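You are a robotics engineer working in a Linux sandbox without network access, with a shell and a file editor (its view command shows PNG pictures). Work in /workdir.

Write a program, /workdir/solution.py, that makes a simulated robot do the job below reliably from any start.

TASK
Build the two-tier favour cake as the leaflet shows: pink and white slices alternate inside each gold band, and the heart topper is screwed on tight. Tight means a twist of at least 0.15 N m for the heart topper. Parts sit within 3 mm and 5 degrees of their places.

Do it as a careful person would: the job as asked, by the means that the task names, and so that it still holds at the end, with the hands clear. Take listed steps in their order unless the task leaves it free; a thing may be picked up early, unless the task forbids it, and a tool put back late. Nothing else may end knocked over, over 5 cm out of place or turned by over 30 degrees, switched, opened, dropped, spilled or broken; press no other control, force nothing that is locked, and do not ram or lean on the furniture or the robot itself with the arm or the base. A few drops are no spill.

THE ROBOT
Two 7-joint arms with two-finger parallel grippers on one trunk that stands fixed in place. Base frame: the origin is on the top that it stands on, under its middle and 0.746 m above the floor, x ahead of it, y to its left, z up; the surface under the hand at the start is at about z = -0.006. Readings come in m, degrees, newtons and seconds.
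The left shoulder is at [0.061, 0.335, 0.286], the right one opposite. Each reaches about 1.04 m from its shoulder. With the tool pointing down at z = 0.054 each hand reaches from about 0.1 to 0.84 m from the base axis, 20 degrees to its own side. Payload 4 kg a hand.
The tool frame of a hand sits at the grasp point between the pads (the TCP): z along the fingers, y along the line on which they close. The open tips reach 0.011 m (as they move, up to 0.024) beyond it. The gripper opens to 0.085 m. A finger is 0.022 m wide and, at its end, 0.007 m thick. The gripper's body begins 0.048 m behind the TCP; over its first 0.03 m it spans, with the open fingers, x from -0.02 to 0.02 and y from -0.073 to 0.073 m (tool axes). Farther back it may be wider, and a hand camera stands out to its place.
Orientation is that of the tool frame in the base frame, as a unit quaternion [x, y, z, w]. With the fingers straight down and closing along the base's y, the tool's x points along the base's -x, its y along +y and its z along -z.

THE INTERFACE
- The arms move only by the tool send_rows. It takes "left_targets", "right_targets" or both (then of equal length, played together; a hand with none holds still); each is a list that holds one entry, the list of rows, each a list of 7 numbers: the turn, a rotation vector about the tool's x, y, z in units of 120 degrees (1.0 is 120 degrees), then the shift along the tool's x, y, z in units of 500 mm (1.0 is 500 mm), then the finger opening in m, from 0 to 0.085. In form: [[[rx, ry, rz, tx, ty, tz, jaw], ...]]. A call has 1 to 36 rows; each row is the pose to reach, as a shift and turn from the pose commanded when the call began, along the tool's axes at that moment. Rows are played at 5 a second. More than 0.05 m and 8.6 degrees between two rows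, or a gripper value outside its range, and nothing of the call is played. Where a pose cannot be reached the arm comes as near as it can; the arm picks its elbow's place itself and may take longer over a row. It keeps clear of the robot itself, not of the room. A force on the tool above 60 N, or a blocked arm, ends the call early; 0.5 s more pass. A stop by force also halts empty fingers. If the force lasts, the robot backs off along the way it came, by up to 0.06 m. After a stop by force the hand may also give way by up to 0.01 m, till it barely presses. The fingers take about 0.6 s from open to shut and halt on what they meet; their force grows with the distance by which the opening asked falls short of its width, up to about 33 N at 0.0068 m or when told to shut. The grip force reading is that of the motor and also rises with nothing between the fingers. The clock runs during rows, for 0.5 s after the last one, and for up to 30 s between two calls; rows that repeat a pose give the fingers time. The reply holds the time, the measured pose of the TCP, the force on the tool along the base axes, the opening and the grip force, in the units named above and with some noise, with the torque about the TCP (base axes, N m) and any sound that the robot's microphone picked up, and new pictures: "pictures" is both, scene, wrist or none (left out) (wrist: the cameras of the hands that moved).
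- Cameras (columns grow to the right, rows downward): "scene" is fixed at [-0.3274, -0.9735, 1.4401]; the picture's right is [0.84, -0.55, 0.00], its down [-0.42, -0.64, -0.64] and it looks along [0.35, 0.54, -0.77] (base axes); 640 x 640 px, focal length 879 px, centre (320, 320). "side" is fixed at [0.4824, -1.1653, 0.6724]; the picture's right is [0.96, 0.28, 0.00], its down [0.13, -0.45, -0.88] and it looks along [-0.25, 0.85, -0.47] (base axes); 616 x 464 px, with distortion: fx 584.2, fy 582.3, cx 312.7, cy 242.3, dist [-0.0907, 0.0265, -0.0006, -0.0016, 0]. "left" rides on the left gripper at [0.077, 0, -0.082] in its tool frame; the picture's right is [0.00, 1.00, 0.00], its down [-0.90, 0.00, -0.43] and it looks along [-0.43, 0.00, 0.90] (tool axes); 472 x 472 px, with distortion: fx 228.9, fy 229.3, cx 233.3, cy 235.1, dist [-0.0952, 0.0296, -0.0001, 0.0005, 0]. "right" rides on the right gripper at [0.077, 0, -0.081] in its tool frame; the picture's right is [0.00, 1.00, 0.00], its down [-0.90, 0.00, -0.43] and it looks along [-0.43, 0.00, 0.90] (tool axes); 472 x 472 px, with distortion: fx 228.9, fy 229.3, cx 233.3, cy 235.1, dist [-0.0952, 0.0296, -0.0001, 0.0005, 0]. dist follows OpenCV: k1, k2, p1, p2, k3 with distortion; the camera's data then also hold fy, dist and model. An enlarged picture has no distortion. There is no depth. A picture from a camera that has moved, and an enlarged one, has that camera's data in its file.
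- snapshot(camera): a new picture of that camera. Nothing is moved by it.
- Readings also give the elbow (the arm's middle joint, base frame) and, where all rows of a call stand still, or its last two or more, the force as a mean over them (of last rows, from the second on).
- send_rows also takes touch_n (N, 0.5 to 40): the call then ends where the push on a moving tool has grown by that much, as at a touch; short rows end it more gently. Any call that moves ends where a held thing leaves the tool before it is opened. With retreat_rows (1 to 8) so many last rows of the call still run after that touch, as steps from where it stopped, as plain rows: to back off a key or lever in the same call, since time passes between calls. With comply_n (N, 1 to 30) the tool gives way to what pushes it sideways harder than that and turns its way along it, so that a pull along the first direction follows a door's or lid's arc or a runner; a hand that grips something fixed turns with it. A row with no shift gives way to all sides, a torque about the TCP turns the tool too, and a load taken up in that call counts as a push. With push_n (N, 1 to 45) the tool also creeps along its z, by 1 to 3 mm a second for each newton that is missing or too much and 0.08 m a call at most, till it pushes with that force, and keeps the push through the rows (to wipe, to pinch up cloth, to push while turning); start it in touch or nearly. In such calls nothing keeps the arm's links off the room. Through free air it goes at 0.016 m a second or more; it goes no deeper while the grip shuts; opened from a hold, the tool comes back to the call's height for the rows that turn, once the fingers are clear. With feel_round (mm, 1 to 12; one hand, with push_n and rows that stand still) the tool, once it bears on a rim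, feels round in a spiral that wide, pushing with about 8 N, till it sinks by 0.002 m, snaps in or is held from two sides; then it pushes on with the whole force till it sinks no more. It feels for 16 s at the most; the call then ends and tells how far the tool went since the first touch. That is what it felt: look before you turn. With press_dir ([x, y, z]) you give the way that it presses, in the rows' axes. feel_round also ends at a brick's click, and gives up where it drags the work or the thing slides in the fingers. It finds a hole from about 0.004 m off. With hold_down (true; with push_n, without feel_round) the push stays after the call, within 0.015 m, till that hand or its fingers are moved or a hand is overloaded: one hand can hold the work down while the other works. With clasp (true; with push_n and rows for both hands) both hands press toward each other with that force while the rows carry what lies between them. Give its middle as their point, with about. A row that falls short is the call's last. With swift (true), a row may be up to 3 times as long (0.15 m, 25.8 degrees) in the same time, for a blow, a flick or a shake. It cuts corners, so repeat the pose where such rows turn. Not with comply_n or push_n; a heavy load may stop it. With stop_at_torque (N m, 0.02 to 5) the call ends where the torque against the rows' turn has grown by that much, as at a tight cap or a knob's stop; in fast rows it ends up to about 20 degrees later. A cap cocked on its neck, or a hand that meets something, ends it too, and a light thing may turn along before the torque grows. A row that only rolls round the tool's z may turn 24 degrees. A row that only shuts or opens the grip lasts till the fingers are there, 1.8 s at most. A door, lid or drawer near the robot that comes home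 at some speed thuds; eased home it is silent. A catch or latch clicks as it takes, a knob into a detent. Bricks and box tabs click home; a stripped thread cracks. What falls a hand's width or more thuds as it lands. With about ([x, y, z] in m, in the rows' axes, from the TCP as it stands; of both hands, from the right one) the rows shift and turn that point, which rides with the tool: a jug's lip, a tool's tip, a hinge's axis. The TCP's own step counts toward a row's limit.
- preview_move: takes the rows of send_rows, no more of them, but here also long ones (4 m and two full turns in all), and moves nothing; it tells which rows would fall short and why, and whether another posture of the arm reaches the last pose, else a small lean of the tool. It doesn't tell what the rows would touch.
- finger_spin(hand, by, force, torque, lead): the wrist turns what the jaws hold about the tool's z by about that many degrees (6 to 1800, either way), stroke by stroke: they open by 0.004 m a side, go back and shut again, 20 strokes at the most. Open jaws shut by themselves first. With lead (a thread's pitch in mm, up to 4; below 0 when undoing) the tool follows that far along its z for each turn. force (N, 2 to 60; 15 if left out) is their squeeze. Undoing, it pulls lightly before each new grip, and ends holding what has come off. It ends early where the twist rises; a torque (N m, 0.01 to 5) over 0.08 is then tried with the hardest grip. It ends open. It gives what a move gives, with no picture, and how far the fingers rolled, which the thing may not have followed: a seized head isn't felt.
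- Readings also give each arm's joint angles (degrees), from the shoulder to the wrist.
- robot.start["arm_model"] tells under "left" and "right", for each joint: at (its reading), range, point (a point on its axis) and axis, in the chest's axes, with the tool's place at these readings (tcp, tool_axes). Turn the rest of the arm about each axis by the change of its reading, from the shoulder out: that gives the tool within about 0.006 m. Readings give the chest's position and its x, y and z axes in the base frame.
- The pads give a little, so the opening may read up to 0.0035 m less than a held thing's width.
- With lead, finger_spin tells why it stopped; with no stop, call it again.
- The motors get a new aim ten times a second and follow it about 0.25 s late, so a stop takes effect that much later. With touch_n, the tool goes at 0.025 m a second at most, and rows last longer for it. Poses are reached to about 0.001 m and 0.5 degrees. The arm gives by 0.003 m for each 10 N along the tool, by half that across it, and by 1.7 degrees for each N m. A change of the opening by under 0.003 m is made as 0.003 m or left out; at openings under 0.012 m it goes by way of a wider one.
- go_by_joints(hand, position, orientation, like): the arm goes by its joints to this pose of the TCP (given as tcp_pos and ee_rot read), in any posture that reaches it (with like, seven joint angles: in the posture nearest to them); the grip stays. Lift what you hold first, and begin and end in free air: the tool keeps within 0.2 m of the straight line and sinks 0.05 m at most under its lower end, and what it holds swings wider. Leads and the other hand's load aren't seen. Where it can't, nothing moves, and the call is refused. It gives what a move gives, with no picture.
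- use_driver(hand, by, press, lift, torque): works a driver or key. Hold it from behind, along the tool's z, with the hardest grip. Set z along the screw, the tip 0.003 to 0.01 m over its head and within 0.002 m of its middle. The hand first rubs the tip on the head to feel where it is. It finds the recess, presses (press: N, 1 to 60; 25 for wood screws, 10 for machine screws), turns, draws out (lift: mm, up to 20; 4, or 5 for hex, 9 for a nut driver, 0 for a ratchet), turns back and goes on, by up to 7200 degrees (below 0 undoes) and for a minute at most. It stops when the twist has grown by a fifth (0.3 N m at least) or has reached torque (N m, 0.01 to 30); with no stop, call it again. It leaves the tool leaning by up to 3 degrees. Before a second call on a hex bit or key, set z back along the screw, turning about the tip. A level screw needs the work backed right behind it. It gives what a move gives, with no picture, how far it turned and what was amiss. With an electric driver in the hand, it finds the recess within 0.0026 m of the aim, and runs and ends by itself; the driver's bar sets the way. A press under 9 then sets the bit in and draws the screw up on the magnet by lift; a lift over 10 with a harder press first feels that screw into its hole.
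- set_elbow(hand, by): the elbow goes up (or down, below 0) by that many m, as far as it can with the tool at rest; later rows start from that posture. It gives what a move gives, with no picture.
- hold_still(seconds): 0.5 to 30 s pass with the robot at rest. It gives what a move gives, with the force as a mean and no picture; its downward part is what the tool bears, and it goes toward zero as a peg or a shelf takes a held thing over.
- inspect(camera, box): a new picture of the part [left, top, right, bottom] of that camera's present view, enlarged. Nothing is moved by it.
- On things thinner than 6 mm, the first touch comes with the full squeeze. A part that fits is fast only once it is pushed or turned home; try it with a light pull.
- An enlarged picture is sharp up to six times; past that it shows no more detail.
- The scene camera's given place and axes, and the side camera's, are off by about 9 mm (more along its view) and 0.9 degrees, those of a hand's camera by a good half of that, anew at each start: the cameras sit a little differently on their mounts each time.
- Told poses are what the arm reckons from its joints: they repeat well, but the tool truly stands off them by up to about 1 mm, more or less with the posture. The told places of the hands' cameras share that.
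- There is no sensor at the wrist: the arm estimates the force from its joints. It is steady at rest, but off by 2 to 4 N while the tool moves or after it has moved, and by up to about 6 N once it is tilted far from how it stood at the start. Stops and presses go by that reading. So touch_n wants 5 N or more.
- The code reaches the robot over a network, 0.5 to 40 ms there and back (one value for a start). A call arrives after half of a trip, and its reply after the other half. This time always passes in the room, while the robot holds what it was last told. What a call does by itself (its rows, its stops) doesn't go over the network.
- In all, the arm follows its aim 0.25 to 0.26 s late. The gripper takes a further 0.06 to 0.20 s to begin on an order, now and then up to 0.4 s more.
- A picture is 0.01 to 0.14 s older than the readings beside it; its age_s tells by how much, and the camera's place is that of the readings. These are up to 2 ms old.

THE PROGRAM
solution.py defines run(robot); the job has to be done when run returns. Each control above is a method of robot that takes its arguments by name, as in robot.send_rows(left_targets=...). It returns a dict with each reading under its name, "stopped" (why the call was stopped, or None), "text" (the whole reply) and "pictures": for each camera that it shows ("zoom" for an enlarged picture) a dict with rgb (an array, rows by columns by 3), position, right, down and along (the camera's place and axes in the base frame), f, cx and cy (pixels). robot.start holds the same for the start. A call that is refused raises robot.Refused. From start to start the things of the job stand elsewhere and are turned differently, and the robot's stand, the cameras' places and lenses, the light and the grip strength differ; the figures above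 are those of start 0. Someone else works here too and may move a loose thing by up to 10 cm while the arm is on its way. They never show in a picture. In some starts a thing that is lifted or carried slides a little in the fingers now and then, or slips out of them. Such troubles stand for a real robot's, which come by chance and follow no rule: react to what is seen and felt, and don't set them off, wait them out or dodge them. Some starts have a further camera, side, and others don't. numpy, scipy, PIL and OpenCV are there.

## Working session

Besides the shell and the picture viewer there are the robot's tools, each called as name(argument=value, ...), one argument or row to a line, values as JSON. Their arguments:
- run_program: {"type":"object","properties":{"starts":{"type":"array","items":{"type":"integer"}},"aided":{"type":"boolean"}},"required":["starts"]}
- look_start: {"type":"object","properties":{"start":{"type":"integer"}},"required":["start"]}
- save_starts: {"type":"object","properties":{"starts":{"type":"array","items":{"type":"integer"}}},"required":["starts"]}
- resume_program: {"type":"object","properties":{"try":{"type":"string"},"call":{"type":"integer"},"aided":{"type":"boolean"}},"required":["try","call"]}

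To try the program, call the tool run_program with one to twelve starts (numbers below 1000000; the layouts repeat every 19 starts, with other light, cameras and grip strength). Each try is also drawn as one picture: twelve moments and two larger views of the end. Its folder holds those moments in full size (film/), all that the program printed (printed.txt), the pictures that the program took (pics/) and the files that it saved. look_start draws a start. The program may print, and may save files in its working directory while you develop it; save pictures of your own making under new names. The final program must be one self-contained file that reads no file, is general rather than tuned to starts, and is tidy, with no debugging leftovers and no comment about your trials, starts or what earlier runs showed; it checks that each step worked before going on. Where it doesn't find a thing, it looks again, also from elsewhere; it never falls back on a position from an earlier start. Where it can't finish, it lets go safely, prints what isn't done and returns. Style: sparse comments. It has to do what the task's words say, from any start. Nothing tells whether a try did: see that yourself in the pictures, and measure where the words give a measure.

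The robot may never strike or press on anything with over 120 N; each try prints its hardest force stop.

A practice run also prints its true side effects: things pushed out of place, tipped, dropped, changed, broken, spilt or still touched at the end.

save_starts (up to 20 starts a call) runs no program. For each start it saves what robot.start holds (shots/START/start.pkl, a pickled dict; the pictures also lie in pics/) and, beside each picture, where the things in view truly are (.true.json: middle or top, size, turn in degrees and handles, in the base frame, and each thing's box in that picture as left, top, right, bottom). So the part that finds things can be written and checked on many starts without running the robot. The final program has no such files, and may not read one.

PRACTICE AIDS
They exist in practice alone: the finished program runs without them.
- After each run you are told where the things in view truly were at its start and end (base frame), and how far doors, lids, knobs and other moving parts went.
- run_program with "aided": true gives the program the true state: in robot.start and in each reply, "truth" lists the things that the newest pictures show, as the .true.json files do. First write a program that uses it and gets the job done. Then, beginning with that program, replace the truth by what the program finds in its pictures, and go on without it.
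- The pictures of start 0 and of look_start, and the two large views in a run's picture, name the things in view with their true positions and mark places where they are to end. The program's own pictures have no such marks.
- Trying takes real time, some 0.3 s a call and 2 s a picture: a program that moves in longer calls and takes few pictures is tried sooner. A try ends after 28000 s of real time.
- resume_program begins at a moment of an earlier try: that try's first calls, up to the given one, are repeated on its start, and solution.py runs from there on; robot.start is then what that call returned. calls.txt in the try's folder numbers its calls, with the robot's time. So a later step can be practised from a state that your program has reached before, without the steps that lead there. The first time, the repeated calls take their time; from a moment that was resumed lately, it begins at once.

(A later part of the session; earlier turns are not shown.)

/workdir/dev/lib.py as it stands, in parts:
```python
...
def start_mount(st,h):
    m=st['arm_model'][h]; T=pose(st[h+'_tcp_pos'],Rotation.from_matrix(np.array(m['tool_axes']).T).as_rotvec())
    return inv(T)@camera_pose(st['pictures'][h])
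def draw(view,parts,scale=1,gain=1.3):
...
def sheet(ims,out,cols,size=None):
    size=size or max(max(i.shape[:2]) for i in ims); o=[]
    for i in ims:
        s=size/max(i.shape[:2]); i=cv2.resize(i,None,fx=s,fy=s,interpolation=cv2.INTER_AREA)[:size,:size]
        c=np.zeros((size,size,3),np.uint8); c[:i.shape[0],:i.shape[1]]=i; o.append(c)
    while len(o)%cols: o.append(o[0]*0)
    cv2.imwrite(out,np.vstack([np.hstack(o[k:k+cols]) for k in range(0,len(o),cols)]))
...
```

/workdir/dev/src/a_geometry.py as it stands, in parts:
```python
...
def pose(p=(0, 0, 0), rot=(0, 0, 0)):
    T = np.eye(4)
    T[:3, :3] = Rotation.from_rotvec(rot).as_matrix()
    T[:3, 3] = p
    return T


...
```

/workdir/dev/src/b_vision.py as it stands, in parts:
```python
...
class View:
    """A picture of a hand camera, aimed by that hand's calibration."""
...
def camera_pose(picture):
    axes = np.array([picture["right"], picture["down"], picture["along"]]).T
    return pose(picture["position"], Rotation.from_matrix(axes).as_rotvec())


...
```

```bash
cd /workdir && cat dev/src/b_vision.py && cat dev/lib.py dev/t1.py dev/base.py dev/truth.py && cat solution.py
```

```text
# ---------------------------------------------------------------- seeing

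class View:
    """A picture of a hand camera, aimed by that hand's calibration."""

    def __init__(self, picture, mount, eye, opening):
        self.image = np.log(cv2.GaussianBlur(picture["rgb"].astype(np.float32), (0, 0), 0.8) + 12)
        self.size = np.array(self.image.shape[1::-1])
        self.focal = np.array([picture["f"], picture.get("fy", picture["f"])])
        self.centre = np.array([picture["cx"], picture["cy"]]) - 0.5
        self.dist = picture.get("dist", np.zeros(5))
        self.tool = camera_pose(picture) @ inv(mount)
        self.gripper = (gripper_shape(opening), self.tool)
        self.opening = opening
        self.aim(mount @ eye)

    def aim(self, mount):
        self.T = self.tool @ mount
        self.eye = self.T[:3, 3]

    def project(self, points):
        q = (points - self.eye) @ self.T[:3, :3]
        x, y = q[:, :2].T / np.maximum(q[:, 2], 1e-3)
        k1, k2, p1, p2, k3 = self.dist
        r = x * x + y * y
        gain = 1 + r * (k1 + r * (k2 + r * k3))
        bent = [x * gain + 2 * p1 * x * y + p2 * (r + 2 * x * x), y * gain + p1 * (r + 2 * y * y) + 2 * p2 * x * y]
        return np.stack(bent, 1) * self.focal + self.centre

    def within(self, uv, margin=4):
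        return ((uv > margin) & (uv < self.size - 1 - margin)).all(-1)

    def sample(self, uv):
        uv = np.clip(uv, -10, 5000).astype(np.float32)
        return cv2.remap(self.image, uv[..., 0], uv[..., 1], cv2.INTER_LINEAR, borderMode=cv2.BORDER_REPLICATE)

    def solids(self, parts):
        return Solids([self.gripper] + [(p.kind.shape, p.T) for p in parts])

    def sees(self, points, solids):
        return self.within(self.project(points)) & ~solids.hide(points, self.eye)

    def colour(self, points):
        return np.median(self.sample(self.project(points)[None])[0], axis=0)

    def scale(self, point):
        return self.focal[0] / max((point - self.eye) @ self.T[:3, 2], 0.03)

    def nearest_edges(self, uv, normal, reach, top):
        """Offset and strength of the likeliest edge along each normal; a top face is the redder side."""
        steps = np.arange(-reach - 1.5, reach + 1.6, 0.5)
        line = uv[:, None] + normal[:, None] * steps[:, None]
        across = normal[:, None, ::-1] * (-1, 1)
        profile = np.mean([self.sample(line + k * across) for k in (-1.5, 0, 1.5)], axis=0)
        change = profile[:, 2:] - profile[:, :-2]
        slope, steps = np.linalg.norm(change, axis=2), steps[1:-1]
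        peak = (slope[:, 1:-1] >= slope[:, :-2]) & (slope[:, 1:-1] > slope[:, 2:])
        wrong_way = top[:, None] & (change[..., 0] > 0.25 * slope)
        merit = (np.minimum(slope, 0.12) * np.where(wrong_way, 0.3, 1) * np.exp(-(steps / reach) ** 2))[:, 1:-1] * peak
        best, row = merit.argmax(1) + 1, np.arange(len(uv))
        a, b, c = slope[row, best - 1], slope[row, best], slope[row, best + 1]
        offset = steps[best] + np.clip(0.25 * (a - c) / np.minimum(a - 2 * b + c, -1e-9), -0.3, 0.3)
        return offset, b * (merit.max(1) > 0) * np.where(wrong_way[row, best], 0.6, 1)


def camera_pose(picture):
    axes = np.array([picture["right"], picture["down"], picture["along"]]).T
    return pose(picture["position"], Rotation.from_matrix(axes).as_rotvec())


class Edges:
    """Where a view shows the edges of a part, searched within reach of where they should be."""

    def __init__(self, view, part, solids, reach):
        self.view, self.part = view, part
        local, tangents, sort = part.kind.shape.outline(apply(inv(part.T), view.eye))
        points = apply(part.T, local)
        seen = view.sees(points, solids)
        self.shown = seen[sort != FOOT].mean() if (sort != FOOT).any() else 0.0
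        self.local, points, self.sort = local[seen], points[seen], sort[seen]
        self.target, self.normal = np.zeros((2, 0, 2))
        self.weight, self.hit = np.zeros((2, 0))
        if not seen.any():
            return
        uv = view.project(points)
        along = view.project(points + 1e-4 * tangents[seen] @ part.T[:3, :3].T) - uv
        self.normal = unit(along[:, ::-1] * (-1, 1) + 1e-12)
        scale = view.scale(points.mean(0))
        pixels = np.clip(reach * scale, 1.5, 40)
        offset, strength = view.nearest_edges(uv, self.normal, pixels, self.sort == TOP)
        self.target = uv + offset[:, None] * self.normal
        noise = 0.4 + 0.1 * MM * scale
        self.weight = (np.clip(strength / 0.06, 0, 1) ** 2 / (1 + (3 * offset / pixels) ** 2) ** 2
                       * np.where(self.sort == FOOT, 0.3, 1) / noise ** 2)
        self.hit = (abs(offset) < 0.6 + 0.25 * MM * scale) & (strength > 0.025)

    def equations(self, T):
        """World points, how each edge's pixel moves with its point, and the pixel errors."""
        points = apply(T, self.local)
        uv = self.view.project(points)
        rate = [((self.view.project(points + 1e-5 * axis) - uv) * self.normal).sum(1) / 1e-5 for axis in np.eye(3)]
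        return points, np.stack(rate, 1), ((self.target - uv) * self.normal).sum(1)


def motion_rows(points, rate, frame):
    """How the pixel errors change with a small shift and turn in that frame."""
    return np.c_[rate @ frame[:3, :3], np.cross(points - frame[:3, 3], rate) @ frame[:3, :3]]


def fit(views, parts, others, spread, reaches, frame=None):
    """Moves the parts together onto their edges; returns the share of edges met and the share in view.

    spread is how far they may shift (mm) and turn (degrees) along the axes of frame."""
    frame = shift(*parts[0].T[:3, 3]) if frame is None else frame
    spread = np.maximum(np.array(spread) * np.repeat([MM, DEG], 3), 1e-7)
    before, x = [p.T for p in parts], np.zeros(6)
    for reach in reaches:
        found = []
        for view in views:
            solids = view.solids(others + parts)
            found += [Edges(view, p, solids, reach * MM) for p in parts]
        H, g = np.diag(spread ** -2.0), -x / spread ** 2
        for edges in found:
            points, rate, error = edges.equations(edges.part.T)
            J = motion_rows(points, rate, frame @ shift(*x[:3]))
            H += J.T @ (J * edges.weight[:, None])
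            g += J.T @ (edges.weight * error)
        x += np.linalg.solve(H, g)
        for p, T in zip(parts, before):
            p.T = frame @ pose(x[:3], x[3:]) @ inv(frame) @ T
    hits = np.concatenate([e.hit[e.sort != FOOT] for e in found])
    return hits.sum() / max(len(hits), 15), np.mean([e.shown for e in found])


def standing(kind, shift_mm, rise_mm, turn=6):
    return shift_mm, shift_mm, rise_mm, 0, 0, turn if kind.period else 0


def table_colour(view, table):
    x, y = np.meshgrid(np.arange(0.08, 0.5, 0.012), np.arange(-0.5, 0.5, 0.012))
    points = at_height(np.c_[x.ravel(), y.ravel()], table)
    points = points[view.sees(points, view.solids([]))]
    colours = view.sample(view.project(points)[None])[0]
    tint = colours - colours.mean(1, keepdims=True)
    grey = colours[np.linalg.norm(tint - np.median(tint, axis=0), axis=1) < 0.06]
    return np.percentile(grey, 35, axis=0) if len(grey) else np.median(colours, axis=0)


def colour_name(c):
    """Names a colour given in log units against the table's."""
    red, blue = c[0] - c[1], c[2] - c[1]
    if red > 0.55 and blue < 0.35 * red:
        return "red"
    if blue < -0.33 and red > 0.1:
        return "gold"
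    if red > 0.28 and blue > 0.1 * red:
        return "pink"
    return "white" if c.mean() > 0.12 else "grey"


def colour_of(view, part, table_shade):
    """The part's colour if it is one that its kind comes in, else None."""
    kind = part.kind

    def name(points):
        points = apply(part.T, points)
        points = points[view.sees(points, view.solids([part]))]
        return colour_name(view.colour(points) - table_shade) if len(points) else None

    if kind in SLICES:
        top = kind.shape.edges[kind.shape.edges[:, 12] == TOP]
        colour = name(top[:, :3] - 2.5 * MM * top[:, 9:12])
        face = view.colour(apply(part.T, top[:, :3] - 2.5 * MM * top[:, 9:12]))
        rose = view.colour(apply(part.T, at_height(circle(4 * MM, 8), kind.height + 12 * MM)))
        return colour if colour in ("pink", "white") and (face - rose).mean() > 0.2 else None
    if kind in PILLARS:
        wanted = "white" if kind is LONG_PILLAR else "pink"
        return wanted if name(at_height(circle(8.5 * MM, 16), kind.height)) == wanted else None
    if kind in BANDS:
        return "gold" if name(at_height(circle(kind.radius, 40), kind.height)) == "gold" else None
    if kind is TOPPER:
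        heart = np.array([(x, 0, kind.height + 0.5 * MM) for x in (-0.009, -0.008, 0.008, 0.009)])
        return "red" if name(heart) == "red" else None
    return "white" if name(at_height(circle(0.7 * kind.radius, 24), kind.height)) == "white" else None


CELL = 1.5 * MM


def guesses(view, kind, table, table_shade):
    """Poses at which the view suggests an upright part of that kind."""
    ahead = view.eye[:2] + 0.25 * view.eye[2] * unit(view.T[:2, 2] + 1e-9)
    span = int(min(1.15 * view.eye[2], 0.42) / CELL)
    grid = np.stack(np.mgrid[-span:span, -span:span], -1) * CELL + ahead
    uv = view.project(at_height(grid.reshape(-1, 2), table + kind.height)).reshape(grid.shape)
    flat = cv2.GaussianBlur(view.sample(uv), (0, 0), 0.6) - table_shade.astype(np.float32)
    valid = view.within(uv).astype(np.float32)
    pad = 70

    def correlate(image, offsets, weights):
        total = np.zeros(grid.shape[:2], np.float32)
        for (i, j), w in zip(np.round(offsets / CELL).astype(int) + pad, weights):
            total += np.float32(w) * image[i:i + 2 * span, j:j + 2 * span]
        return total / len(offsets)

    angles = np.arange(0, kind.period, 7.5 * DEG) if kind.period else np.zeros(1)
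    turns = [spin(a)[:2, :2].T for a in angles]
    red, blue = flat[..., 0] - flat[..., 1], flat[..., 2] - flat[..., 1]
    if kind in BANDS:
        gold = np.pad(np.clip(-blue / 0.4, 0, 1) * np.clip(flat[..., 0] / 0.3 + 0.5, 0, 1) * valid, pad)
        scores = [correlate(gold, circle(kind.radius, 60), np.ones(60))
                  - 0.5 * correlate(gold, circle(kind.radius - 15 * MM, 30), np.ones(30))]
    elif kind is TOPPER:
        heart = np.pad(np.clip((red - 1.5 * np.maximum(blue, 0) - 0.3) / 0.4, 0, 1) * (flat[..., 0] > -0.35) * valid, pad)
        ridge = np.array([(x, y) for x in (-13, -9, -5, 5, 9, 13) for y in (0, -9, 9)]) * MM
        scores = [correlate(heart, ridge @ turn, np.tile([3, -0.7, -0.7], 6)) for turn in turns]
    else:
        gradient = np.stack(np.gradient(flat[..., 0]))
        gradient *= valid / np.maximum(np.hypot(*gradient), 0.04)
        gx, gy = np.pad(gradient[0], pad), np.pad(gradient[1], pad)
        e = kind.shape.edges
        e = e[(e[:, 12] == TOP) & (abs(e[:, 2] - kind.height) < 5 * MM)]
        e = e[::max(1, len(e) // 30)]
        scores = [correlate(gx, e[:, :2] @ turn, -(e[:, 9:11] @ turn)[:, 0])
                  + correlate(gy, e[:, :2] @ turn, -(e[:, 9:11] @ turn)[:, 1]) for turn in turns]
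    scores = np.array(scores)
    best = scores.max(0) * (grid[..., 0] > -0.02) * (grid[..., 0] < 0.66)
    peaks = np.argwhere((best == ndimage.maximum_filter(best, 15)) & (best > (0.35 if kind.radius > 0.05 else 0.55)))
    peaks = sorted(peaks, key=lambda ij: -best[tuple(ij)])[:16 if kind in SLICES + PILLARS else 3]
    return [shift(*grid[i, j], table) @ spin(angles[scores[:, i, j].argmax()]) for i, j in peaks]


def overlap(a, b):
    """Whether two parts on the table would fill the same space."""
    if a.kind in BANDS and b.kind in BANDS:
        return a.kind is b.kind
    small, large = sorted((a, b), key=lambda p: p.kind.radius)
    if large.kind in BANDS and apart(a.T, b.T) + small.kind.radius < large.kind.radius - 8 * MM:
        return False
    return apart(a.T, b.T) < large.kind.radius + 0.3 * small.kind.radius


def detect(view, table, kinds=KINDS, known=(), rise=2.0):
    """The upright parts that the view shows on the table, beside the known ones."""
    table_shade = table_colour(view, table)
    known, found = list(known), []
    for kind in kinds:
        for T in guesses(view, kind, table, table_shade):
            part = Part(kind, T)
            if any(overlap(part, p) for p in known) or not colour_of(view, part, table_shade):
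                continue
            part.match, shown = fit([view], [part], known, standing(kind, 4, rise), (5, 3.5, 2.5, 2, 1.5))
            part.colour = colour_of(view, part, table_shade)
            if part.colour and part.match > 0.55 and shown > 0.55 and abs(part.T[2, 3] - table) < 3 * rise * MM + 2 * MM:
                found.append(part)
    kept = []
    for part in sorted(found, key=lambda p: -p.match - 2 * p.kind.radius):
        if not any(overlap(part, p) for p in kept):
            kept.append(part)
    return kept
import glob,pickle,sys,time
exec(''.join(open(f).read() for f in sorted(glob.glob('/workdir/dev/src/*.py'))))
sys.path.insert(0,'/workdir/dev')
from truth import things
def start_mount(st,h):
    m=st['arm_model'][h]; T=pose(st[h+'_tcp_pos'],Rotation.from_matrix(np.array(m['tool_axes']).T).as_rotvec())
    return inv(T)@camera_pose(st['pictures'][h])
def draw(view,parts,scale=1,gain=1.3):
    im=np.clip((np.exp(view.image)-12)[...,::-1]*gain,0,255).astype(np.uint8); im=cv2.resize(im,None,fx=scale,fy=scale,interpolation=cv2.INTER_CUBIC)
    so=view.solids(parts)
    for p in parts:
        e=Edges(view,p,so,0.001)
        if not len(e.local): continue
        uv=(view.project(apply(p.T,e.local))+0.5)*scale-0.5
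        for q,h in zip(uv,e.hit): cv2.circle(im,tuple(np.round(q).astype(int)),0 if scale<2 else 1,(0,255,0) if h else (0,0,255),-1)
        cv2.putText(im,f'{p.match:.2f}',tuple(uv.mean(0).astype(int)),0,0.35,(0,255,255),1)
    return im
def sheet(ims,out,cols,size=None):
    size=size or max(max(i.shape[:2]) for i in ims); o=[]
    for i in ims:
        s=size/max(i.shape[:2]); i=cv2.resize(i,None,fx=s,fy=s,interpolation=cv2.INTER_AREA)[:size,:size]
        c=np.zeros((size,size,3),np.uint8); c[:i.shape[0],:i.shape[1]]=i; o.append(c)
    while len(o)%cols: o.append(o[0]*0)
    cv2.imwrite(out,np.vstack([np.hstack(o[k:k+cols]) for k in range(0,len(o),cols)]))
SURV={int(f.split('start')[1].split('/')[0]):f for f in glob.glob('/workdir/runs/00[78]_start*/log.pkl')}
from lib import *
s=int(sys.argv[1]); L=pickle.load(open(SURV[s],'rb')); st=pickle.load(open(f'/workdir/shots/{s}/start.pkl','rb'))
ims=[]
for e in L:
    if e['tag']!='wide': continue
    h=e['hand']; v=View(e['pic'],start_mount(st,h),np.eye(4),0.085)
    t=time.time(); P=detect(v,-0.006,rise=6); print(h,round(time.time()-t,1),[f'{p.kind.name[:1]}{p.kind.name.split()[1][:2]}{p.colour[0]} {p.match:.2f} {p.T[2,3]*1e3:.0f}' for p in P])
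    ims.append(draw(v,P))
sheet(ims,'v.png',4)
print(start_mount(st,'left').round(4),start_mount(st,'right').round(4))
import numpy as np, cv2, pickle
from scipy.spatial.transform import Rotation as Rot

def tool(yaw=180.0, tilt=0.0):
    "yaw: direction of camera side; tilt>0 leans the wrist away from the camera side"
    return Rot.from_euler('z', yaw-180, degrees=True) * Rot.from_euler('y', tilt, degrees=True) * Rot.from_quat([0,1,0,0])

def proj(c,p):
    d=np.array(p)-c['position']; x=d@c['right']/(d@c['along']); y=d@c['down']/(d@c['along'])
    k=c.get('dist',[0,0]); r2=x*x+y*y; s=1+k[0]*r2+k[1]*r2*r2
    return c['cx']+c['f']*x*s, c['cy']+c.get('fy',c['f'])*y*s

class Bot:
    def __init__(s, robot):
        s.r=robot; s.last=robot.start; s.jaw={'left':0.085,'right':0.085}; s.log=[]
    def pose(s,h): return np.array(s.last[h+'_tcp_pos']),Rot.from_quat(s.last[h+'_ee_rot'])
    def rows(s,h,p,R,step=0.04,hold=0):
        p0,R0=s.pose(h); R=R0 if R is None else R; p=np.array(p,float)
        rv=(R0.inv()*R).as_rotvec(); d=R0.inv().apply(p-p0)
        n=int(max(1,np.ceil(np.linalg.norm(d)/step),np.ceil(np.degrees(np.linalg.norm(rv))/8)))
        rows=[list(np.degrees(rv)/120*k/n)+list(d/0.5*k/n)+[s.jaw[h]] for k in range(1,n+1)]
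        return rows+[rows[-1]]*hold
    def move(s,h,p,R=None,jaw=None,step=0.04,hold=0,**kw):
        if jaw is not None: s.jaw[h]=jaw
        s.last=s.r.send_rows(**{h+'_targets':[s.rows(h,p,R,step,hold)]},**kw)
        if s.last['stopped'] or 'reach' in s.last['text']: print('!!',s.last['stopped'],[l for l in s.last['text'].split('\n') if 'reach' in l])
        return s.last
    def shot(s,h,tag,p=None,half=None):
        if p is None: z=s.r.snapshot(camera=h); pic=z['pictures'][h]; s.cam=pic
        else:
            c=s.cam; u,v=proj(c,p); w=max(36,half/((np.array(p)-c['position'])@c['along'])*c['f'])
            z=s.r.inspect(camera=h,box=[int(np.clip(k,0,472)) for k in(u-w,v-w,u+w,v+w)]); pic=z['pictures']['zoom']
        s.log.append(dict(tag=tag,hand=h,pic=pic,read={k:v for k,v in s.last.items() if k not in('pictures','text')}))
    def save(s): pickle.dump(s.log,open('log.pkl','wb'))
import json,glob
def things(s):
    out=[]
    for f in sorted(glob.glob(f'/workdir/shots/{s}/pics/*.true.json')):
        for t in json.load(open(f))['things']:
            if not any(o['name']==t['name'] and o['centre']==t['centre'] for o in out): out.append(t)
    return out
if __name__=='__main__':
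    import pickle
    for s in range(19):
        d=pickle.load(open(f'/workdir/shots/{s}/start.pkl','rb'))
        print('START',s,d['left_tcp_pos'],d['right_tcp_pos'],list(d['pictures']), d['chest position'])
        for t in sorted(things(s),key=lambda t:t['name']):
            print('  ',t['name'],t['centre'],t['size'],t['yaw'],t['tilt'],t['foot_top_z'],{k:v for k,v in t.items() if k not in('name','centre','size','yaw','tilt','foot_top_z','box')} or '')
import numpy as np, cv2, pickle
from scipy.spatial.transform import Rotation as Rot

def tool(yaw=180.0, tilt=0.0):
    "yaw: direction of camera side; tilt>0 leans the wrist away from the camera side"
    return Rot.from_euler('z', yaw-180, degrees=True) * Rot.from_euler('y', tilt, degrees=True) * Rot.from_quat([0,1,0,0])

def proj(c,p):
    d=np.array(p)-c['position']; x=d@c['right']/(d@c['along']); y=d@c['down']/(d@c['along'])
    k=c.get('dist',[0,0]); r2=x*x+y*y; s=1+k[0]*r2+k[1]*r2*r2
    return c['cx']+c['f']*x*s, c['cy']+c.get('fy',c['f'])*y*s

class Bot:
    def __init__(s, robot):
        s.r=robot; s.last=robot.start; s.jaw={'left':0.085,'right':0.085}; s.log=[]
    def pose(s,h): return np.array(s.last[h+'_tcp_pos']),Rot.from_quat(s.last[h+'_ee_rot'])
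    def rows(s,h,p,R,step=0.04,hold=0):
        p0,R0=s.pose(h); R=R0 if R is None else R; p=np.array(p,float)
        rv=(R0.inv()*R).as_rotvec(); d=R0.inv().apply(p-p0)
        n=int(max(1,np.ceil(np.linalg.norm(d)/step),np.ceil(np.degrees(np.linalg.norm(rv))/8)))
        rows=[list(np.degrees(rv)/120*k/n)+list(d/0.5*k/n)+[s.jaw[h]] for k in range(1,n+1)]
        return rows+[rows[-1]]*hold
    def move(s,h,p,R=None,jaw=None,step=0.04,hold=0,**kw):
        if jaw is not None: s.jaw[h]=jaw
        s.last=s.r.send_rows(**{h+'_targets':[s.rows(h,p,R,step,hold)]},**kw)
        if s.last['stopped'] or 'reach' in s.last['text']: print('!!',s.last['stopped'],[l for l in s.last['text'].split('\n') if 'reach' in l])
        return s.last
    def shot(s,h,tag,p=None,half=None):
        if p is None: z=s.r.snapshot(camera=h); pic=z['pictures'][h]; s.cam=pic
        else:
            c=s.cam; u,v=proj(c,p); w=max(36,half/((np.array(p)-c['position'])@c['along'])*c['f'])
            z=s.r.inspect(camera=h,box=[int(np.clip(k,0,472)) for k in(u-w,v-w,u+w,v+w)]); pic=z['pictures']['zoom']
        s.log.append(dict(tag=tag,hand=h,pic=pic,read={k:v for k,v in s.last.items() if k not in('pictures','text')}))
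    def save(s): pickle.dump(s.log,open('log.pkl','wb'))

SH={'left':np.array([0.06,0.33]),'right':np.array([0.06,-0.33])}
def run(robot):
    b=Bot(robot); now={}
    def az(h,p): d=np.array(p[:2])-SH[h]; return np.degrees(np.arctan2(d[1],d[0]))
    for h in SH:
        g=az(h,b.pose(h)[0])+(-1 if h=='left' else 1)*robot.start[h+'_joint angles'][6]
        now[h]=180+360*np.round((g-180)/360)
    def go(h,p,yaw,tilt):
        p0=b.pose(h)[0]; y0=now[h]; n=int(np.ceil(max(abs(yaw-y0),1)/100))
        for k in range(1,n+1):
            b.move(h,p0+(np.array(p)-p0)*k/n,tool(y0+(yaw-y0)*k/n,tilt if k==n else 0),hold=2*(k==n))
        now[h]=yaw
    go('right',[0.33,-0.6,0.30],0,0)
    for h,s in(('left',1),('right',-1)):
        for p,yaw,tilt in(([0.30,0.36,0.25],-90,0),([0.40,0.20,0.24],-170,10),([0.32,0.04,0.24],-135,-5),([0.24,0.06,0.26],0,-5),([0.28,0.30,0.26],10,0),([0.33,0.16,0.26],80,15)):
            go(h,[p[0],s*(p[1]+(0.04 if s<0 else 0)),p[2]],s*yaw,tilt); b.shot(h,'wide')
            if p[1]==0.04:
                z=robot.inspect(camera=h,box=[110,240,360,400]); b.log.append(dict(tag='tips',hand=h,pic=z['pictures']['zoom'],read=b.log[-1]['read']))
        go(h,[0.33,s*0.6,0.30],0,0)
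    b.save()
```

View /workdir/start0/pics/000_scene.png

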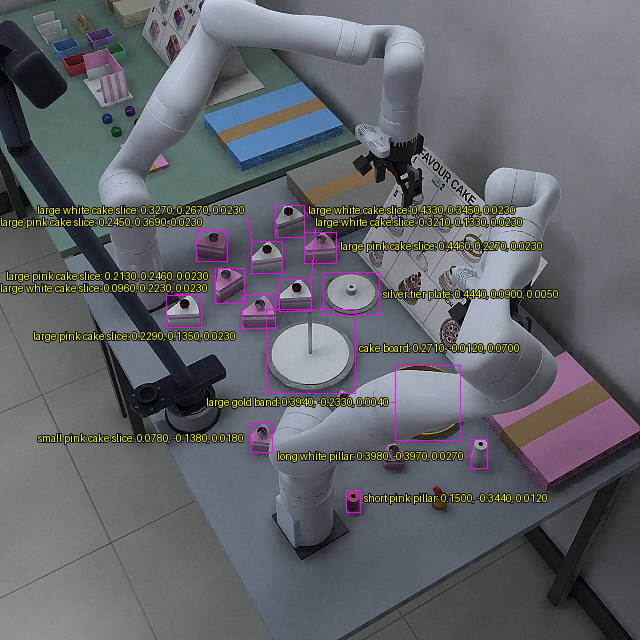

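View /workdir/dev/v.png

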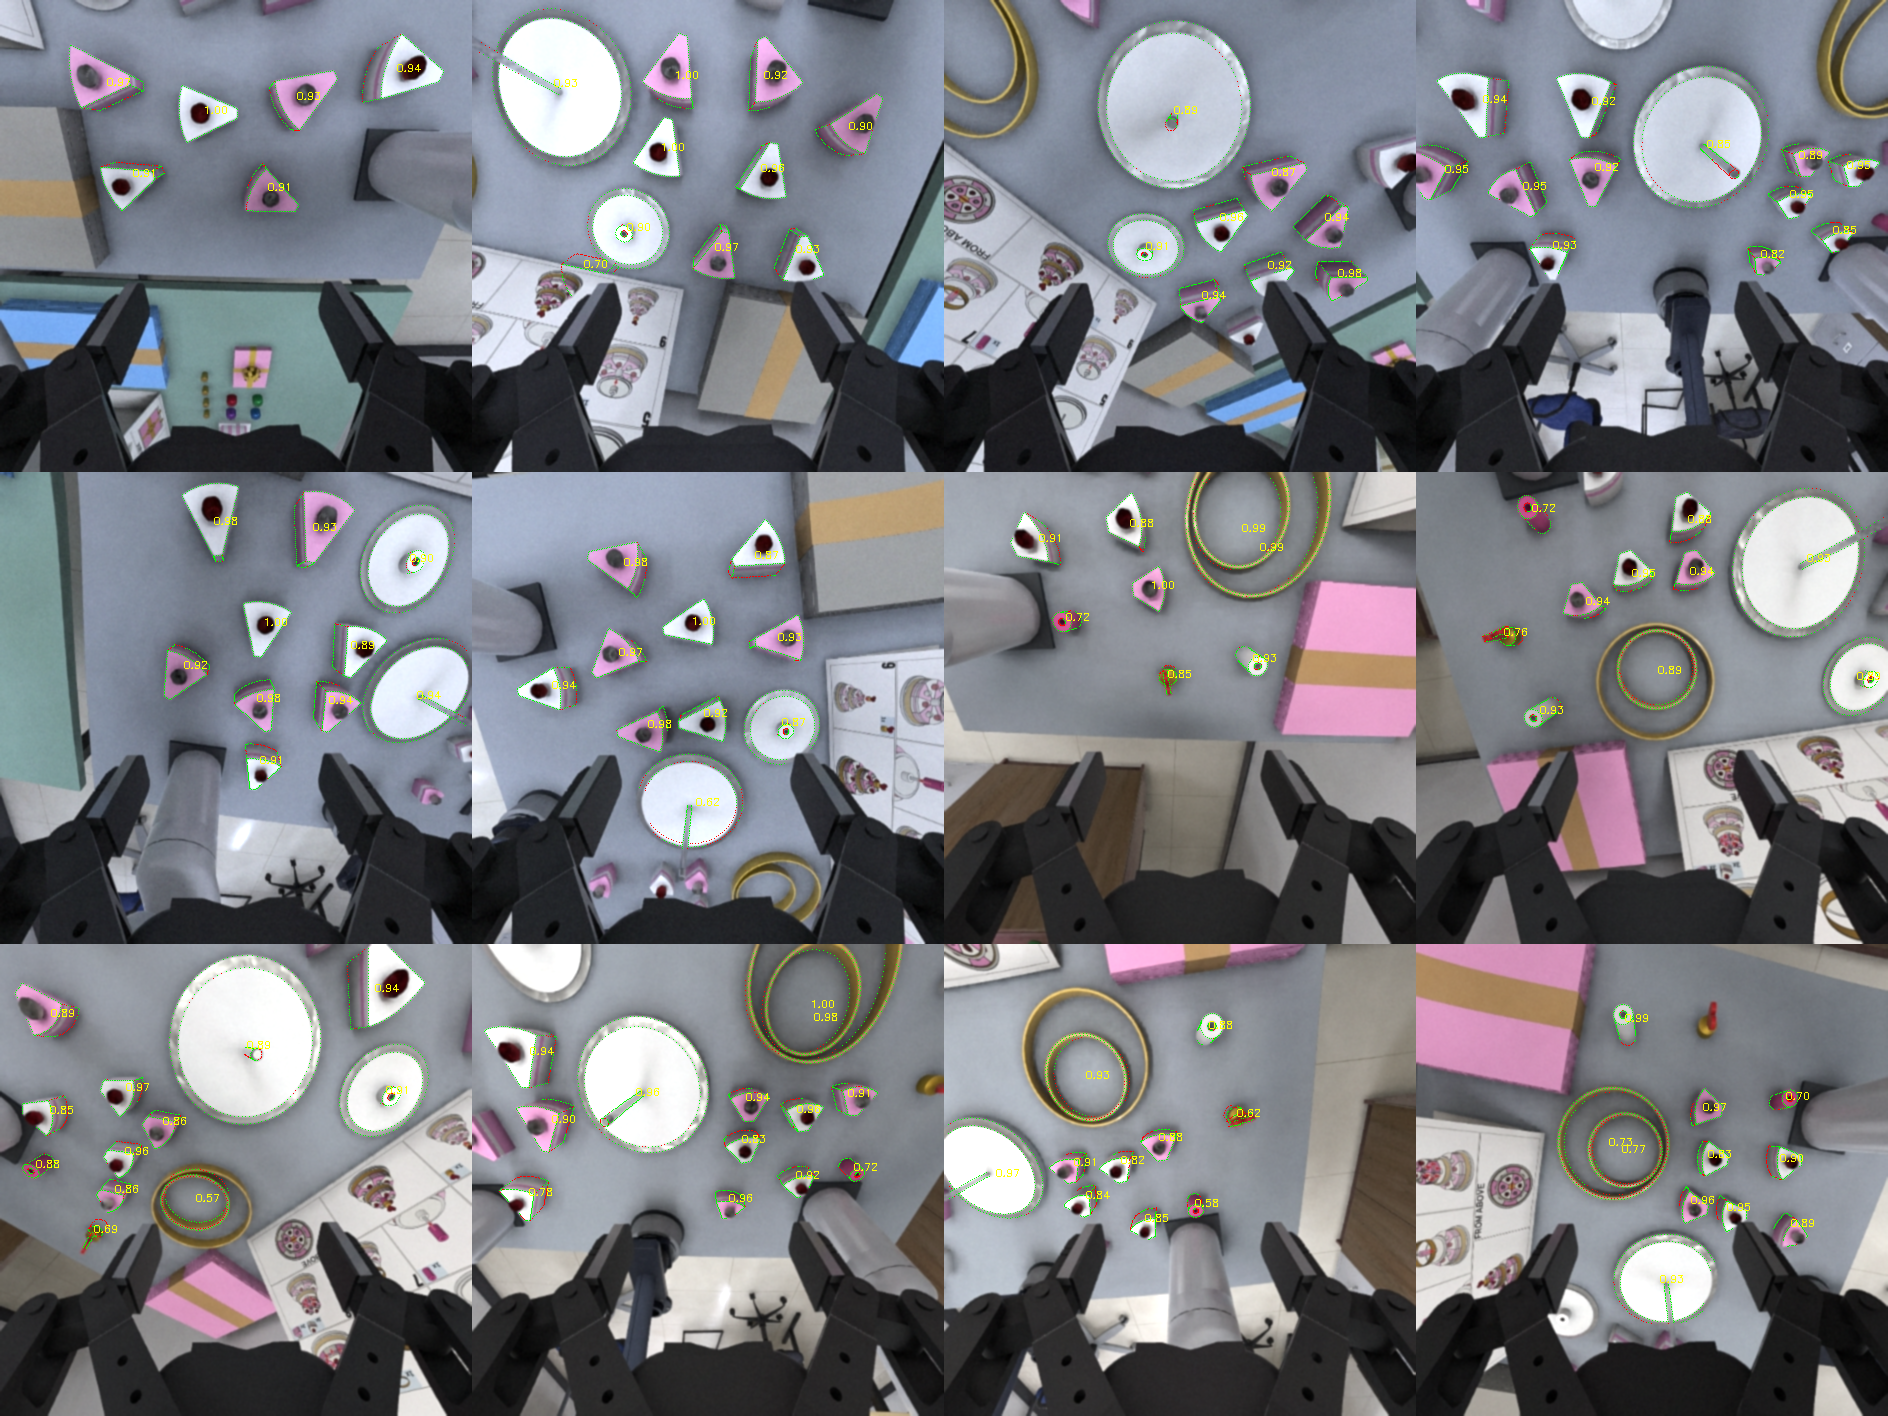

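```bash
cd /workdir/dev && cat geo.py g2.py | head -120; python - <<'E'
import pickle
L=pickle.load(open('/workdir/runs/006_start0/log.pkl','rb'))
for i,e in enumerate(L): print(i,e['tag'],e['hand'],round(e['pic']['f']),[round(x,3) for x in e['pic']['position']],end=' | ')
E
```

```text
import numpy as np, cv2, pickle
from scipy.spatial.transform import Rotation as Rot
class View:
    def __init__(s,pic):
        s.rgb=pic['rgb']; s.img=np.log(cv2.GaussianBlur(pic['rgb'].astype(np.float32),(0,0),0.8)+12)
        s.R0=Rot.from_matrix(np.array([pic['right'],pic['down'],pic['along']]).T).as_matrix(); s.p0=np.array(pic['position'])
        s.f=np.array([pic['f'],pic.get('fy',pic['f'])]); s.c=np.array([pic['cx'],pic['cy']]); s.k=pic.get('dist',np.zeros(5)); s.aim(np.zeros(6))
    def aim(s,eye,shift=np.zeros(3)):
        s.R=s.R0@Rot.from_rotvec(eye[3:]).as_matrix(); s.p=s.p0+s.R0@eye[:3]+shift
    def project(s,P):
        q=(P-s.p)@s.R; x=q[:,0]/q[:,2]; y=q[:,1]/q[:,2]; r=x*x+y*y; k=s.k; g=1+k[0]*r+k[1]*r*r
        return np.stack([x*g+2*k[2]*x*y+k[3]*(r+2*x*x),y*g+k[2]*(r+2*y*y)+2*k[3]*x*y],1)*s.f+s.c+OFF
    def back(s,uv,z):
        d=np.c_[(np.atleast_2d(uv)-s.c-OFF)/s.f,np.ones(len(np.atleast_2d(uv)))]@s.R.T
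        return s.p+d*((z-s.p[2])/d[:,2])[:,None]
    def edges(s,uv,n,reach):
        t=np.stack([-n[:,1],n[:,0]],1); o=np.arange(-reach-1.5,reach+1.6,0.5)
        prof=0
        for a in(-2,-1,0,1,2):
            q=(uv[:,None]+n[:,None]*o[None,:,None]+a*t[:,None]).astype(np.float32)
            prof=prof+cv2.remap(s.img,q[...,0],q[...,1],cv2.INTER_LINEAR,borderMode=cv2.BORDER_REPLICATE)/5
        g=np.linalg.norm(prof[:,2:]-prof[:,:-2],axis=2); o=o[1:-1]
        pk=(g[:,1:-1]>=g[:,:-2])&(g[:,1:-1]>g[:,2:])
        sc=np.minimum(g[:,1:-1],0.15)*pk*np.exp(-(o[1:-1]/reach)**2)
        i=sc.argmax(1)+1; r=np.arange(len(uv)); a,b,c=g[r,i-1],g[r,i],g[r,i+1]
        h,w=s.img.shape[:2]; ok=(uv[:,0]>3)&(uv[:,1]>3)&(uv[:,0]<w-4)&(uv[:,1]<h-4)&(sc.max(1)>0)
        return o[i]+0.25*(a-c)/np.minimum(a-2*b+c,-1e-9),b*ok
OFF=np.array([-0.5,-0.5])
def circle(c,r,z,n=90):
    a=np.arange(n)*2*np.pi/n
    return np.stack([c[0]+r*np.cos(a),c[1]+r*np.sin(a),z+0*a],1),np.stack([-np.sin(a),np.cos(a),0*a],1)
def line(a,b,n=15):
    a=np.array(a);b=np.array(b);t=np.linspace(.06,.94,n)[:,None]
    return a+(b-a)*t,np.tile((b-a)/np.linalg.norm(b-a),(n,1))
def sil(c,r,z0,z1,v,n=15):
    d=v.p[:2]-c[:2]; a=np.arctan2(d[1],d[0]); e=np.arccos(min(1,r/np.linalg.norm(d))); out=[]
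    for s in(-1,1):
        q=c[:2]+r*np.array([np.cos(a+s*e),np.sin(a+s*e)]); out.append(line([*q,z0],[*q,z1],n))
    return out
def solve(views,model,par,sig,reaches,show=None):
    "model(par,i,view) aims the view and returns a list of (P,T)"
    names=list(sig); sizes=[np.size(par[k]) for k in names]; cut=np.cumsum([0]+sizes)
    def un(x): return {**par,**{k:(x[a:b] if np.ndim(par[k]) else x[a]) for k,a,b in zip(names,cut,cut[1:])}}
    x0=np.concatenate([np.atleast_1d(par[k]) for k in names]).astype(float); x=x0.copy()
    S=np.concatenate([np.broadcast_to(sig[k],n) for k,n in zip(names,sizes)])
    def pix(x,i,t=False):
        m=model(un(x),i,views[i]); P=np.vstack([a for a,_ in m]); T=np.vstack([b for _,b in m]); uv=views[i].project(P)
        if not t: return uv
        d=views[i].project(P+1e-4*T)-uv; d/=np.linalg.norm(d,axis=1)[:,None]
        return uv,np.stack([d[:,1],-d[:,0]],1)
    for reach in reaches:
        H=np.diag(1/S**2); g=(x0-x)/S**2; res=[];dr=[]
        for i,v in enumerate(views):
            uv,n=pix(x,i,True); d,s=v.edges(uv,n,reach)
            J=np.stack([((pix(x+1e-6*e,i)-uv)*n).sum(1)/1e-6 for e in np.eye(len(x))],1)
            w=np.clip(s/0.05,0,1)**2/(1+(d/(reach/4))**2)**2/0.5**2
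            H+=J.T@(J*w[:,None]); g+=J.T@(w*d); res.append(np.round(np.median(abs(d[s>0.02])),2)); dr.append((uv,n,d,s))
        x=x+np.linalg.solve(H,g)
    if show:
        ims=[]
        for v,(uv,n,d,s) in zip(views,dr):
            im=np.zeros((472,472,3),np.uint8); h,w=v.rgb.shape[:2]; im[:h,:w]=np.clip(v.rgb[:472,:472,::-1]*1.4,0,255)
            for p,e,q in zip(uv,d,s): cv2.circle(im,tuple(np.round(p).astype(int)),1,(0,255,0) if abs(e)<0.8 and q>0.02 else(0,0,255),-1)
            ims.append(im)
        while len(ims)%3: ims.append(ims[0]*0)
        cv2.imwrite(show,np.vstack([np.hstack(ims[k:k+3]) for k in range(0,len(ims),3)]))
    sd=np.sqrt(np.diag(np.linalg.inv(H)))
    print('res',[float(r) for r in res])
    for k,a,b in zip(names,cut,cut[1:]): print('  ',k,np.round(x[a:b]*1e3,2),'+-',np.round(sd[a:b]*1e3,2) if b-a<7 else '')
    return un(x)
from geo import *
import sys
L=pickle.load(open('/workdir/runs/006_start0/log.pkl','rb')); eyes=pickle.load(open('eyes0.pkl','rb'))
def wedge(c,yaw,z,R,r0,wt,half,n=6):
    # c: apex. corner angle 'half'
    a=np.linspace(-half,half,n+1); poly=np.vstack([[r0,-wt],np.stack([R*np.cos(a),R*np.sin(a)],1),[r0,wt]])
    M=np.array([[np.cos(yaw),-np.sin(yaw)],[np.sin(yaw),np.cos(yaw)]]); q=poly@M.T+c
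    return [line([*q[i],z],[*q[(i+1)%len(q)],z],15 if i in(0,n+1) else 4) for i in range(len(q))]
def run(h,tags,par,sig,show,reaches=[14,10,8,6,4,3,2,2,2]):
    E=[(i,e) for i,e in enumerate(L) if e['hand']==h and e['tag'] in tags]
    V=[View(e['pic']) for _,e in E]
    grp=np.cumsum([e['tag']!='rod' for _,e in E])-1
    par['s']=np.zeros(3*(grp[-1]+1))
    def m(p,i,v):
        v.aim(p['eye'],p['s'].reshape(-1,3)[grp[i]]); t=E[i][1]['tag']; z=p['z']
        if t=='rod': return sil(p['c'],p['rr'],p['top']-0.08,p['top']-0.018,v)
        if t=='board': return [circle(p['c'],0.092,z+p['hb']),circle(p['c'],p['Rd'],z+p['hd'])]+sil(p['c'],p['rr'],z+.03,z+.12,v)
        if t=='plate': return [circle(p['cp'],.062,z+p['hp']),circle(p['cp'],p['Rp'],z+p['hpd']),circle(p['cp'],.012,z+p['hh'],30),circle(p['cp'],p['rh'],z+p['hh'],20)]
        if t=='large': return wedge(p['cl'],p['yl'],z+p['hl'],p['Rl'],p['r0l'],p['wl'],p['al'])
        if t=='small': return wedge(p['cs'],p['ys'],z+p['hs'],p['Rs'],p['r0s'],p['ws'],p['as'])
        if t=='bands': return [circle(p['c1'],p['R1o'],z+.02),circle(p['c1'],p['R1i'],z+.02),circle(p['c2'],p['R2o'],z+.018),circle(p['c2'],p['R2i'],z+.018)]
        if t=='pillar': return [circle(p['cw'],.012,z+.066,40),circle(p['cw'],p['rw'],z+.066,20)]+sil(p['cw'],.012,z,z+.066,v)
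    return solve(V,m,par,sig,reaches,show=show)
base=dict(c=np.array([.271,-.011]),z=-.006,hb=.012,Rd=.0807,hd=.016,rr=.00385,top=.147,cp=np.array([.444,.0905]),hp=.005,Rp=.0527,hpd=.009,hh=.023,rh=.0046,
 cl=np.array([.327-.0465,.268]),yl=0.,hl=.04,Rl=.0795,r0l=.013,wl=.005,al=np.radians(22.2),
 cs=np.array([.189-.0325*np.cos(.227),-.1555-.0325*np.sin(.227)]),ys=.227,hs=.032,Rs=.0515,r0s=.0133,ws=.007,c1=np.array([.394,-.233]),c2=np.array([.374,-.227]),R1o=.0845,R1i=.0815,R2o=.0565,R2i=.0535,cw=np.array([.398,-.397]),rw=.0046)
base['as']=np.radians(29.5)
EY=[.005]*3+[.01]*3
p=dict(base,eye=eyes['left'])
p=run('left',['board','rod','plate','large'],p,dict(eye=EY,c=.002,hb=.002,hd=.002,cp=.002,hp=.002,hpd=.002,cl=.002,yl=.02,hl=.003),None,[16,12,10,8,6])
p=run('left',['board','rod','plate','large'],p,dict(eye=EY,c=.002,hb=.002,hd=.002,Rd=.001,rr=.001,cp=.002,hp=.002,hpd=.002,Rp=.001,hh=.0002,rh=.001,cl=.002,yl=.02,hl=.003,Rl=.001,r0l=.001,wl=.001,al=.01,s=.0002),'v_left.png',[8,6,4,3,2,2,2])
eyes['left']=p['eye']
p=dict(base,eye=eyes['right'])
p=run('right',['board','rod','bands','small','pillar'],p,dict(eye=EY,c=.002,hb=.002,hd=.002,c1=.002,c2=.002,cs=.002,ys=.02,hs=.003,cw=.002),None,[16,12,10,8,6,4,3])
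p=run('right',['board','rod','bands','small','pillar'],p,{**dict(eye=EY,c=.002,hb=.002,hd=.002,Rd=.001,rr=.001,c1=.002,c2=.002,R1o=.001,R1i=.001,R2o=.001,R2i=.001,cs=.002,ys=.02,hs=.003,Rs=.001,r0s=.001,ws=.001,cw=.002,rw=.001,s=.0002),'as':.01},'v_right.png',[6,4,3,2,2,2])
eyes['right']=p['eye']; pickle.dump(eyes,open('eyes1.pkl','wb'))
0 board wide left 229 [np.float64(0.209), np.float64(-0.011), np.float64(0.268)] | 1 board left 538 [np.float64(0.209), np.float64(-0.011), np.float64(0.268)] | 2 rod left 1152 [np.float64(0.209), np.float64(-0.011), np.float64(0.268)] | 3 board wide left 229 [np.float64(0.325), np.float64(-0.012), np.float64(0.27)] | 4 board left 541 [np.float64(0.325), np.float64(-0.012), np.float64(0.27)] | 5 rod left 1005 [np.float64(0.325), np.float64(-0.012), np.float64(0.27)] | 6 board wide left 229 [np.float64(0.27), np.float64(-0.076), np.float64(0.268)] | 7 board left 538 [np.float64(0.27), np.float64(-0.076), np.float64(0.268)] | 8 rod left 1152 [np.float64(0.27), np.float64(-0.076), np.float64(0.268)] | 9 board wide left 229 [np.float64(0.335), np.float64(-0.012), np.float64(0.268)] | 10 board left 542 [np.float64(0.335), np.float64(-0.012), np.float64(0.268)] | 11 rod left 1153 [np.float64(0.335), np.float64(-0.012), np.float64(0.268)] | 12 board wide left 229 [np.float64(0.241), np.float64(-0.011), np.float64(0.274)] | 13 board left 541 [np.float64(0.241), np.float64(-0.011), np.float64(0.274)] | 14 rod left 1032 [np.float64(0.241), np.float64(-0.011), np.float64(0.274)] | 15 board wide left 229 [np.float64(0.271), np.float64(0.051), np.float64(0.267)] | 16 board left 541 [np.float64(0.271), np.float64(0.051), np.float64(0.267)] | 17 rod left 1140 [np.float64(0.271), np.float64(0.051), np.float64(0.267)] | 18 plate wide left 229 [np.float64(0.443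), np.float64(0.136), np.float64(0.2)] | 19 plate left 587 [np.float64(0.443), np.float64(0.136), np.float64(0.2)] | 20 plate wide left 229 [np.float64(0.444), np.float64(0.044), np.float64(0.199)] | 21 plate left 587 [np.float64(0.444), np.float64(0.044), np.float64(0.199)] | 22 plate wide left 229 [np.float64(0.398), np.float64(0.09), np.float64(0.2)] | 23 plate left 590 [np.float64(0.398), np.float64(0.09), np.float64(0.2)] | 24 plate wide left 229 [np.float64(0.272), np.float64(0.091), np.float64(0.185)] | 25 plate left 741 [np.float64(0.272), np.float64(0.091), np.float64(0.185)] | 26 large wide left 229 [np.float64(0.317), np.float64(0.267), np.float64(0.205)] | 27 large left 758 [np.float64(0.316), np.float64(0.267), np.float64(0.205)] | 28 large wide left 229 [np.float64(0.327), np.float64(0.227), np.float64(0.2)] | 29 large left 758 [np.float64(0.327), np.float64(0.227), np.float64(0.2)] | 30 large wide left 229 [np.float64(0.367), np.float64(0.266), np.float64(0.2)] | 31 large left 752 [np.float64(0.367), np.float64(0.266), np.float64(0.2)] | 32 large wide left 229 [np.float64(0.478), np.float64(0.267), np.float64(0.195)] | 33 large left 996 [np.float64(0.478), np.float64(0.267), np.float64(0.195)] | 34 large wide left 229 [np.float64(0.327), np.float64(0.388), np.float64(0.218)] | 35 large left 996 [np.float64(0.327), np.float64(0.388), np.float64(0.218)] | 36 board wide right 229 [np.float64(0.208), np.float64(-0.012), np.float64(0.268)] | 37 board right 542 [np.float64(0.208), np.float64(-0.012), np.float64(0.268)] | 38 rod right 1153 [np.float64(0.208), np.float64(-0.012), np.float64(0.268)] | 39 board wide right 229 [np.float64(0.324), np.float64(-0.013), np.float64(0.27)] | 40 board right 539 [np.float64(0.324), np.float64(-0.013), np.float64(0.27)] | 41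 rod right 1007 [np.float64(0.324), np.float64(-0.013), np.float64(0.27)] | 42 board wide right 229 [np.float64(0.27), np.float64(0.052), np.float64(0.267)] | 43 board right 542 [np.float64(0.27), np.float64(0.052), np.float64(0.267)] | 44 rod right 1152 [np.float64(0.27), np.float64(0.052), np.float64(0.267)] | 45 board wide right 229 [np.float64(0.335), np.float64(-0.011), np.float64(0.268)] | 46 board right 541 [np.float64(0.335), np.float64(-0.011), np.float64(0.268)] | 47 rod right 1153 [np.float64(0.335), np.float64(-0.011), np.float64(0.268)] | 48 board wide right 229 [np.float64(0.242), np.float64(-0.012), np.float64(0.273)] | 49 board right 539 [np.float64(0.242), np.float64(-0.012), np.float64(0.273)] | 50 rod right 1022 [np.float64(0.242), np.float64(-0.012), np.float64(0.273)] | 51 board wide right 229 [np.float64(0.272), np.float64(-0.076), np.float64(0.268)] | 52 board right 545 [np.float64(0.272), np.float64(-0.076), np.float64(0.268)] | 53 rod right 1152 [np.float64(0.272), np.float64(-0.076), np.float64(0.268)] | 54 bands wide right 229 [np.float64(0.394), np.float64(-0.293), np.float64(0.252)] | 55 bands right 551 [np.float64(0.394), np.float64(-0.293), np.float64(0.252)] | 56 bands wide right 229 [np.float64(0.454), np.float64(-0.231), np.float64(0.252)] | 57 bands right 548 [np.float64(0.454), np.float64(-0.231), np.float64(0.252)] | 58 bands wide right 229 [np.float64(0.394), np.float64(-0.175), np.float64(0.253)] | 59 bands right 551 [np.float64(0.394), np.float64(-0.175), np.float64(0.253)] | 60 bands wide right 229 [np.float64(0.335), np.float64(-0.233), np.float64(0.253)] | 61 bands right 551 [np.float64(0.335), np.float64(-0.233), np.float64(0.253)] | 62 bands wide right 229 [np.float64(0.238), np.float64(-0.234), np.float64(0.205)] | 63 bands right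 551 [np.float64(0.238), np.float64(-0.234), np.float64(0.205)] | 64 small wide right 229 [np.float64(0.209), np.float64(-0.157), np.float64(0.209)] | 65 small right 1016 [np.float64(0.209), np.float64(-0.157), np.float64(0.209)] | 66 small wide right 229 [np.float64(0.188), np.float64(-0.113), np.float64(0.205)] | 67 small right 1017 [np.float64(0.188), np.float64(-0.113), np.float64(0.205)] | 68 small wide right 229 [np.float64(0.231), np.float64(-0.155), np.float64(0.206)] | 69 small right 1018 [np.float64(0.231), np.float64(-0.155), np.float64(0.206)] | 70 small wide right 229 [np.float64(0.354), np.float64(-0.154), np.float64(0.175)] | 71 small right 1248 [np.float64(0.354), np.float64(-0.154), np.float64(0.175)] | 72 small wide right 229 [np.float64(0.189), np.float64(-0.199), np.float64(0.205)] | 73 small right 1016 [np.float64(0.189), np.float64(-0.199), np.float64(0.205)] | 74 pillar wide right 229 [np.float64(0.399), np.float64(-0.487), np.float64(0.242)] | 75 pillar right 1114 [np.float64(0.399), np.float64(-0.487), np.float64(0.242)] | 76 pillar wide right 229 [np.float64(0.438), np.float64(-0.397), np.float64(0.205)] | 77 pillar right 847 [np.float64(0.438), np.float64(-0.397), np.float64(0.205)] | 78 pillar wide right 229 [np.float64(0.397), np.float64(-0.245), np.float64(0.2)] | 79 pillar right 1114 [np.float64(0.397), np.float64(-0.245), np.float64(0.2)] | 80 pillar wide right 229 [np.float64(0.358), np.float64(-0.397), np.float64(0.206)] | 81 pillar right 847 [np.float64(0.358), np.float64(-0.397), np.float64(0.206)] | 82 topper wide right 229 [np.float64(0.324), np.float64(-0.431), np.float64(0.197)] | 83 topper right 900 [np.float64(0.324), np.float64(-0.431), np.float64(0.197)] | 84 topper wide right 229 [np.float64(0.29), np.float64(-0.386), np.float64(0.196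)] | 85 topper right 900 [np.float64(0.29), np.float64(-0.386), np.float64(0.196)] | 86 topper wide right 229 [np.float64(0.333), np.float64(-0.428), np.float64(0.194)] | 87 topper right 900 [np.float64(0.333), np.float64(-0.428), np.float64(0.194)] | 88 topper wide right 229 [np.float64(0.484), np.float64(-0.43), np.float64(0.163)] | 89 topper right 1207 [np.float64(0.484), np.float64(-0.43), np.float64(0.163)] | 90 topper wide right 229 [np.float64(0.291), np.float64(-0.623), np.float64(0.162)] | 91 topper right 1205 [np.float64(0.291), np.float64(-0.623), np.float64(0.162)] | 
```

```bash
cd /workdir/dev && cat > t2.py <<'E'
from lib import *
L=pickle.load(open('/workdir/runs/006_start0/log.pkl','rb')); st=pickle.load(open('/workdir/shots/0/start.pkl','rb')); ey=pickle.load(open('eyes1.pkl','rb'))
def V(i):
    e=L[i]; h=e['hand']; m=start_mount(st,h)
    w=i
    while 'wide' not in L[w]['tag']: w-=1
    v=View(e['pic'],m,np.eye(4),0.085)
    # zoom: told pose of zoom is the same camera?
    v.aim(m@pose(ey[h][:3],ey[h][3:])); return v
if __name__=='__main__':
    print(np.round(camera_pose(L[82]['pic'])-camera_pose(L[83]['pic']),4),L[83]['pic']['cx'],L[83]['pic']['cy'])
    ims=[]
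    for i in (83,85,87,89,91,33,35,71,27): 
        v=V(i); ims.append(draw(v,[],1,1.5))
    sheet(ims,'v.png',3,560)
E
python t2.py
```

```text
[[-0.     -0.      0.      0.    ]
 [ 0.      0.     -0.      0.    ]
 [-0.0001  0.     -0.      0.    ]
 [ 0.      0.      0.      0.    ]] 231.3 428.0
```

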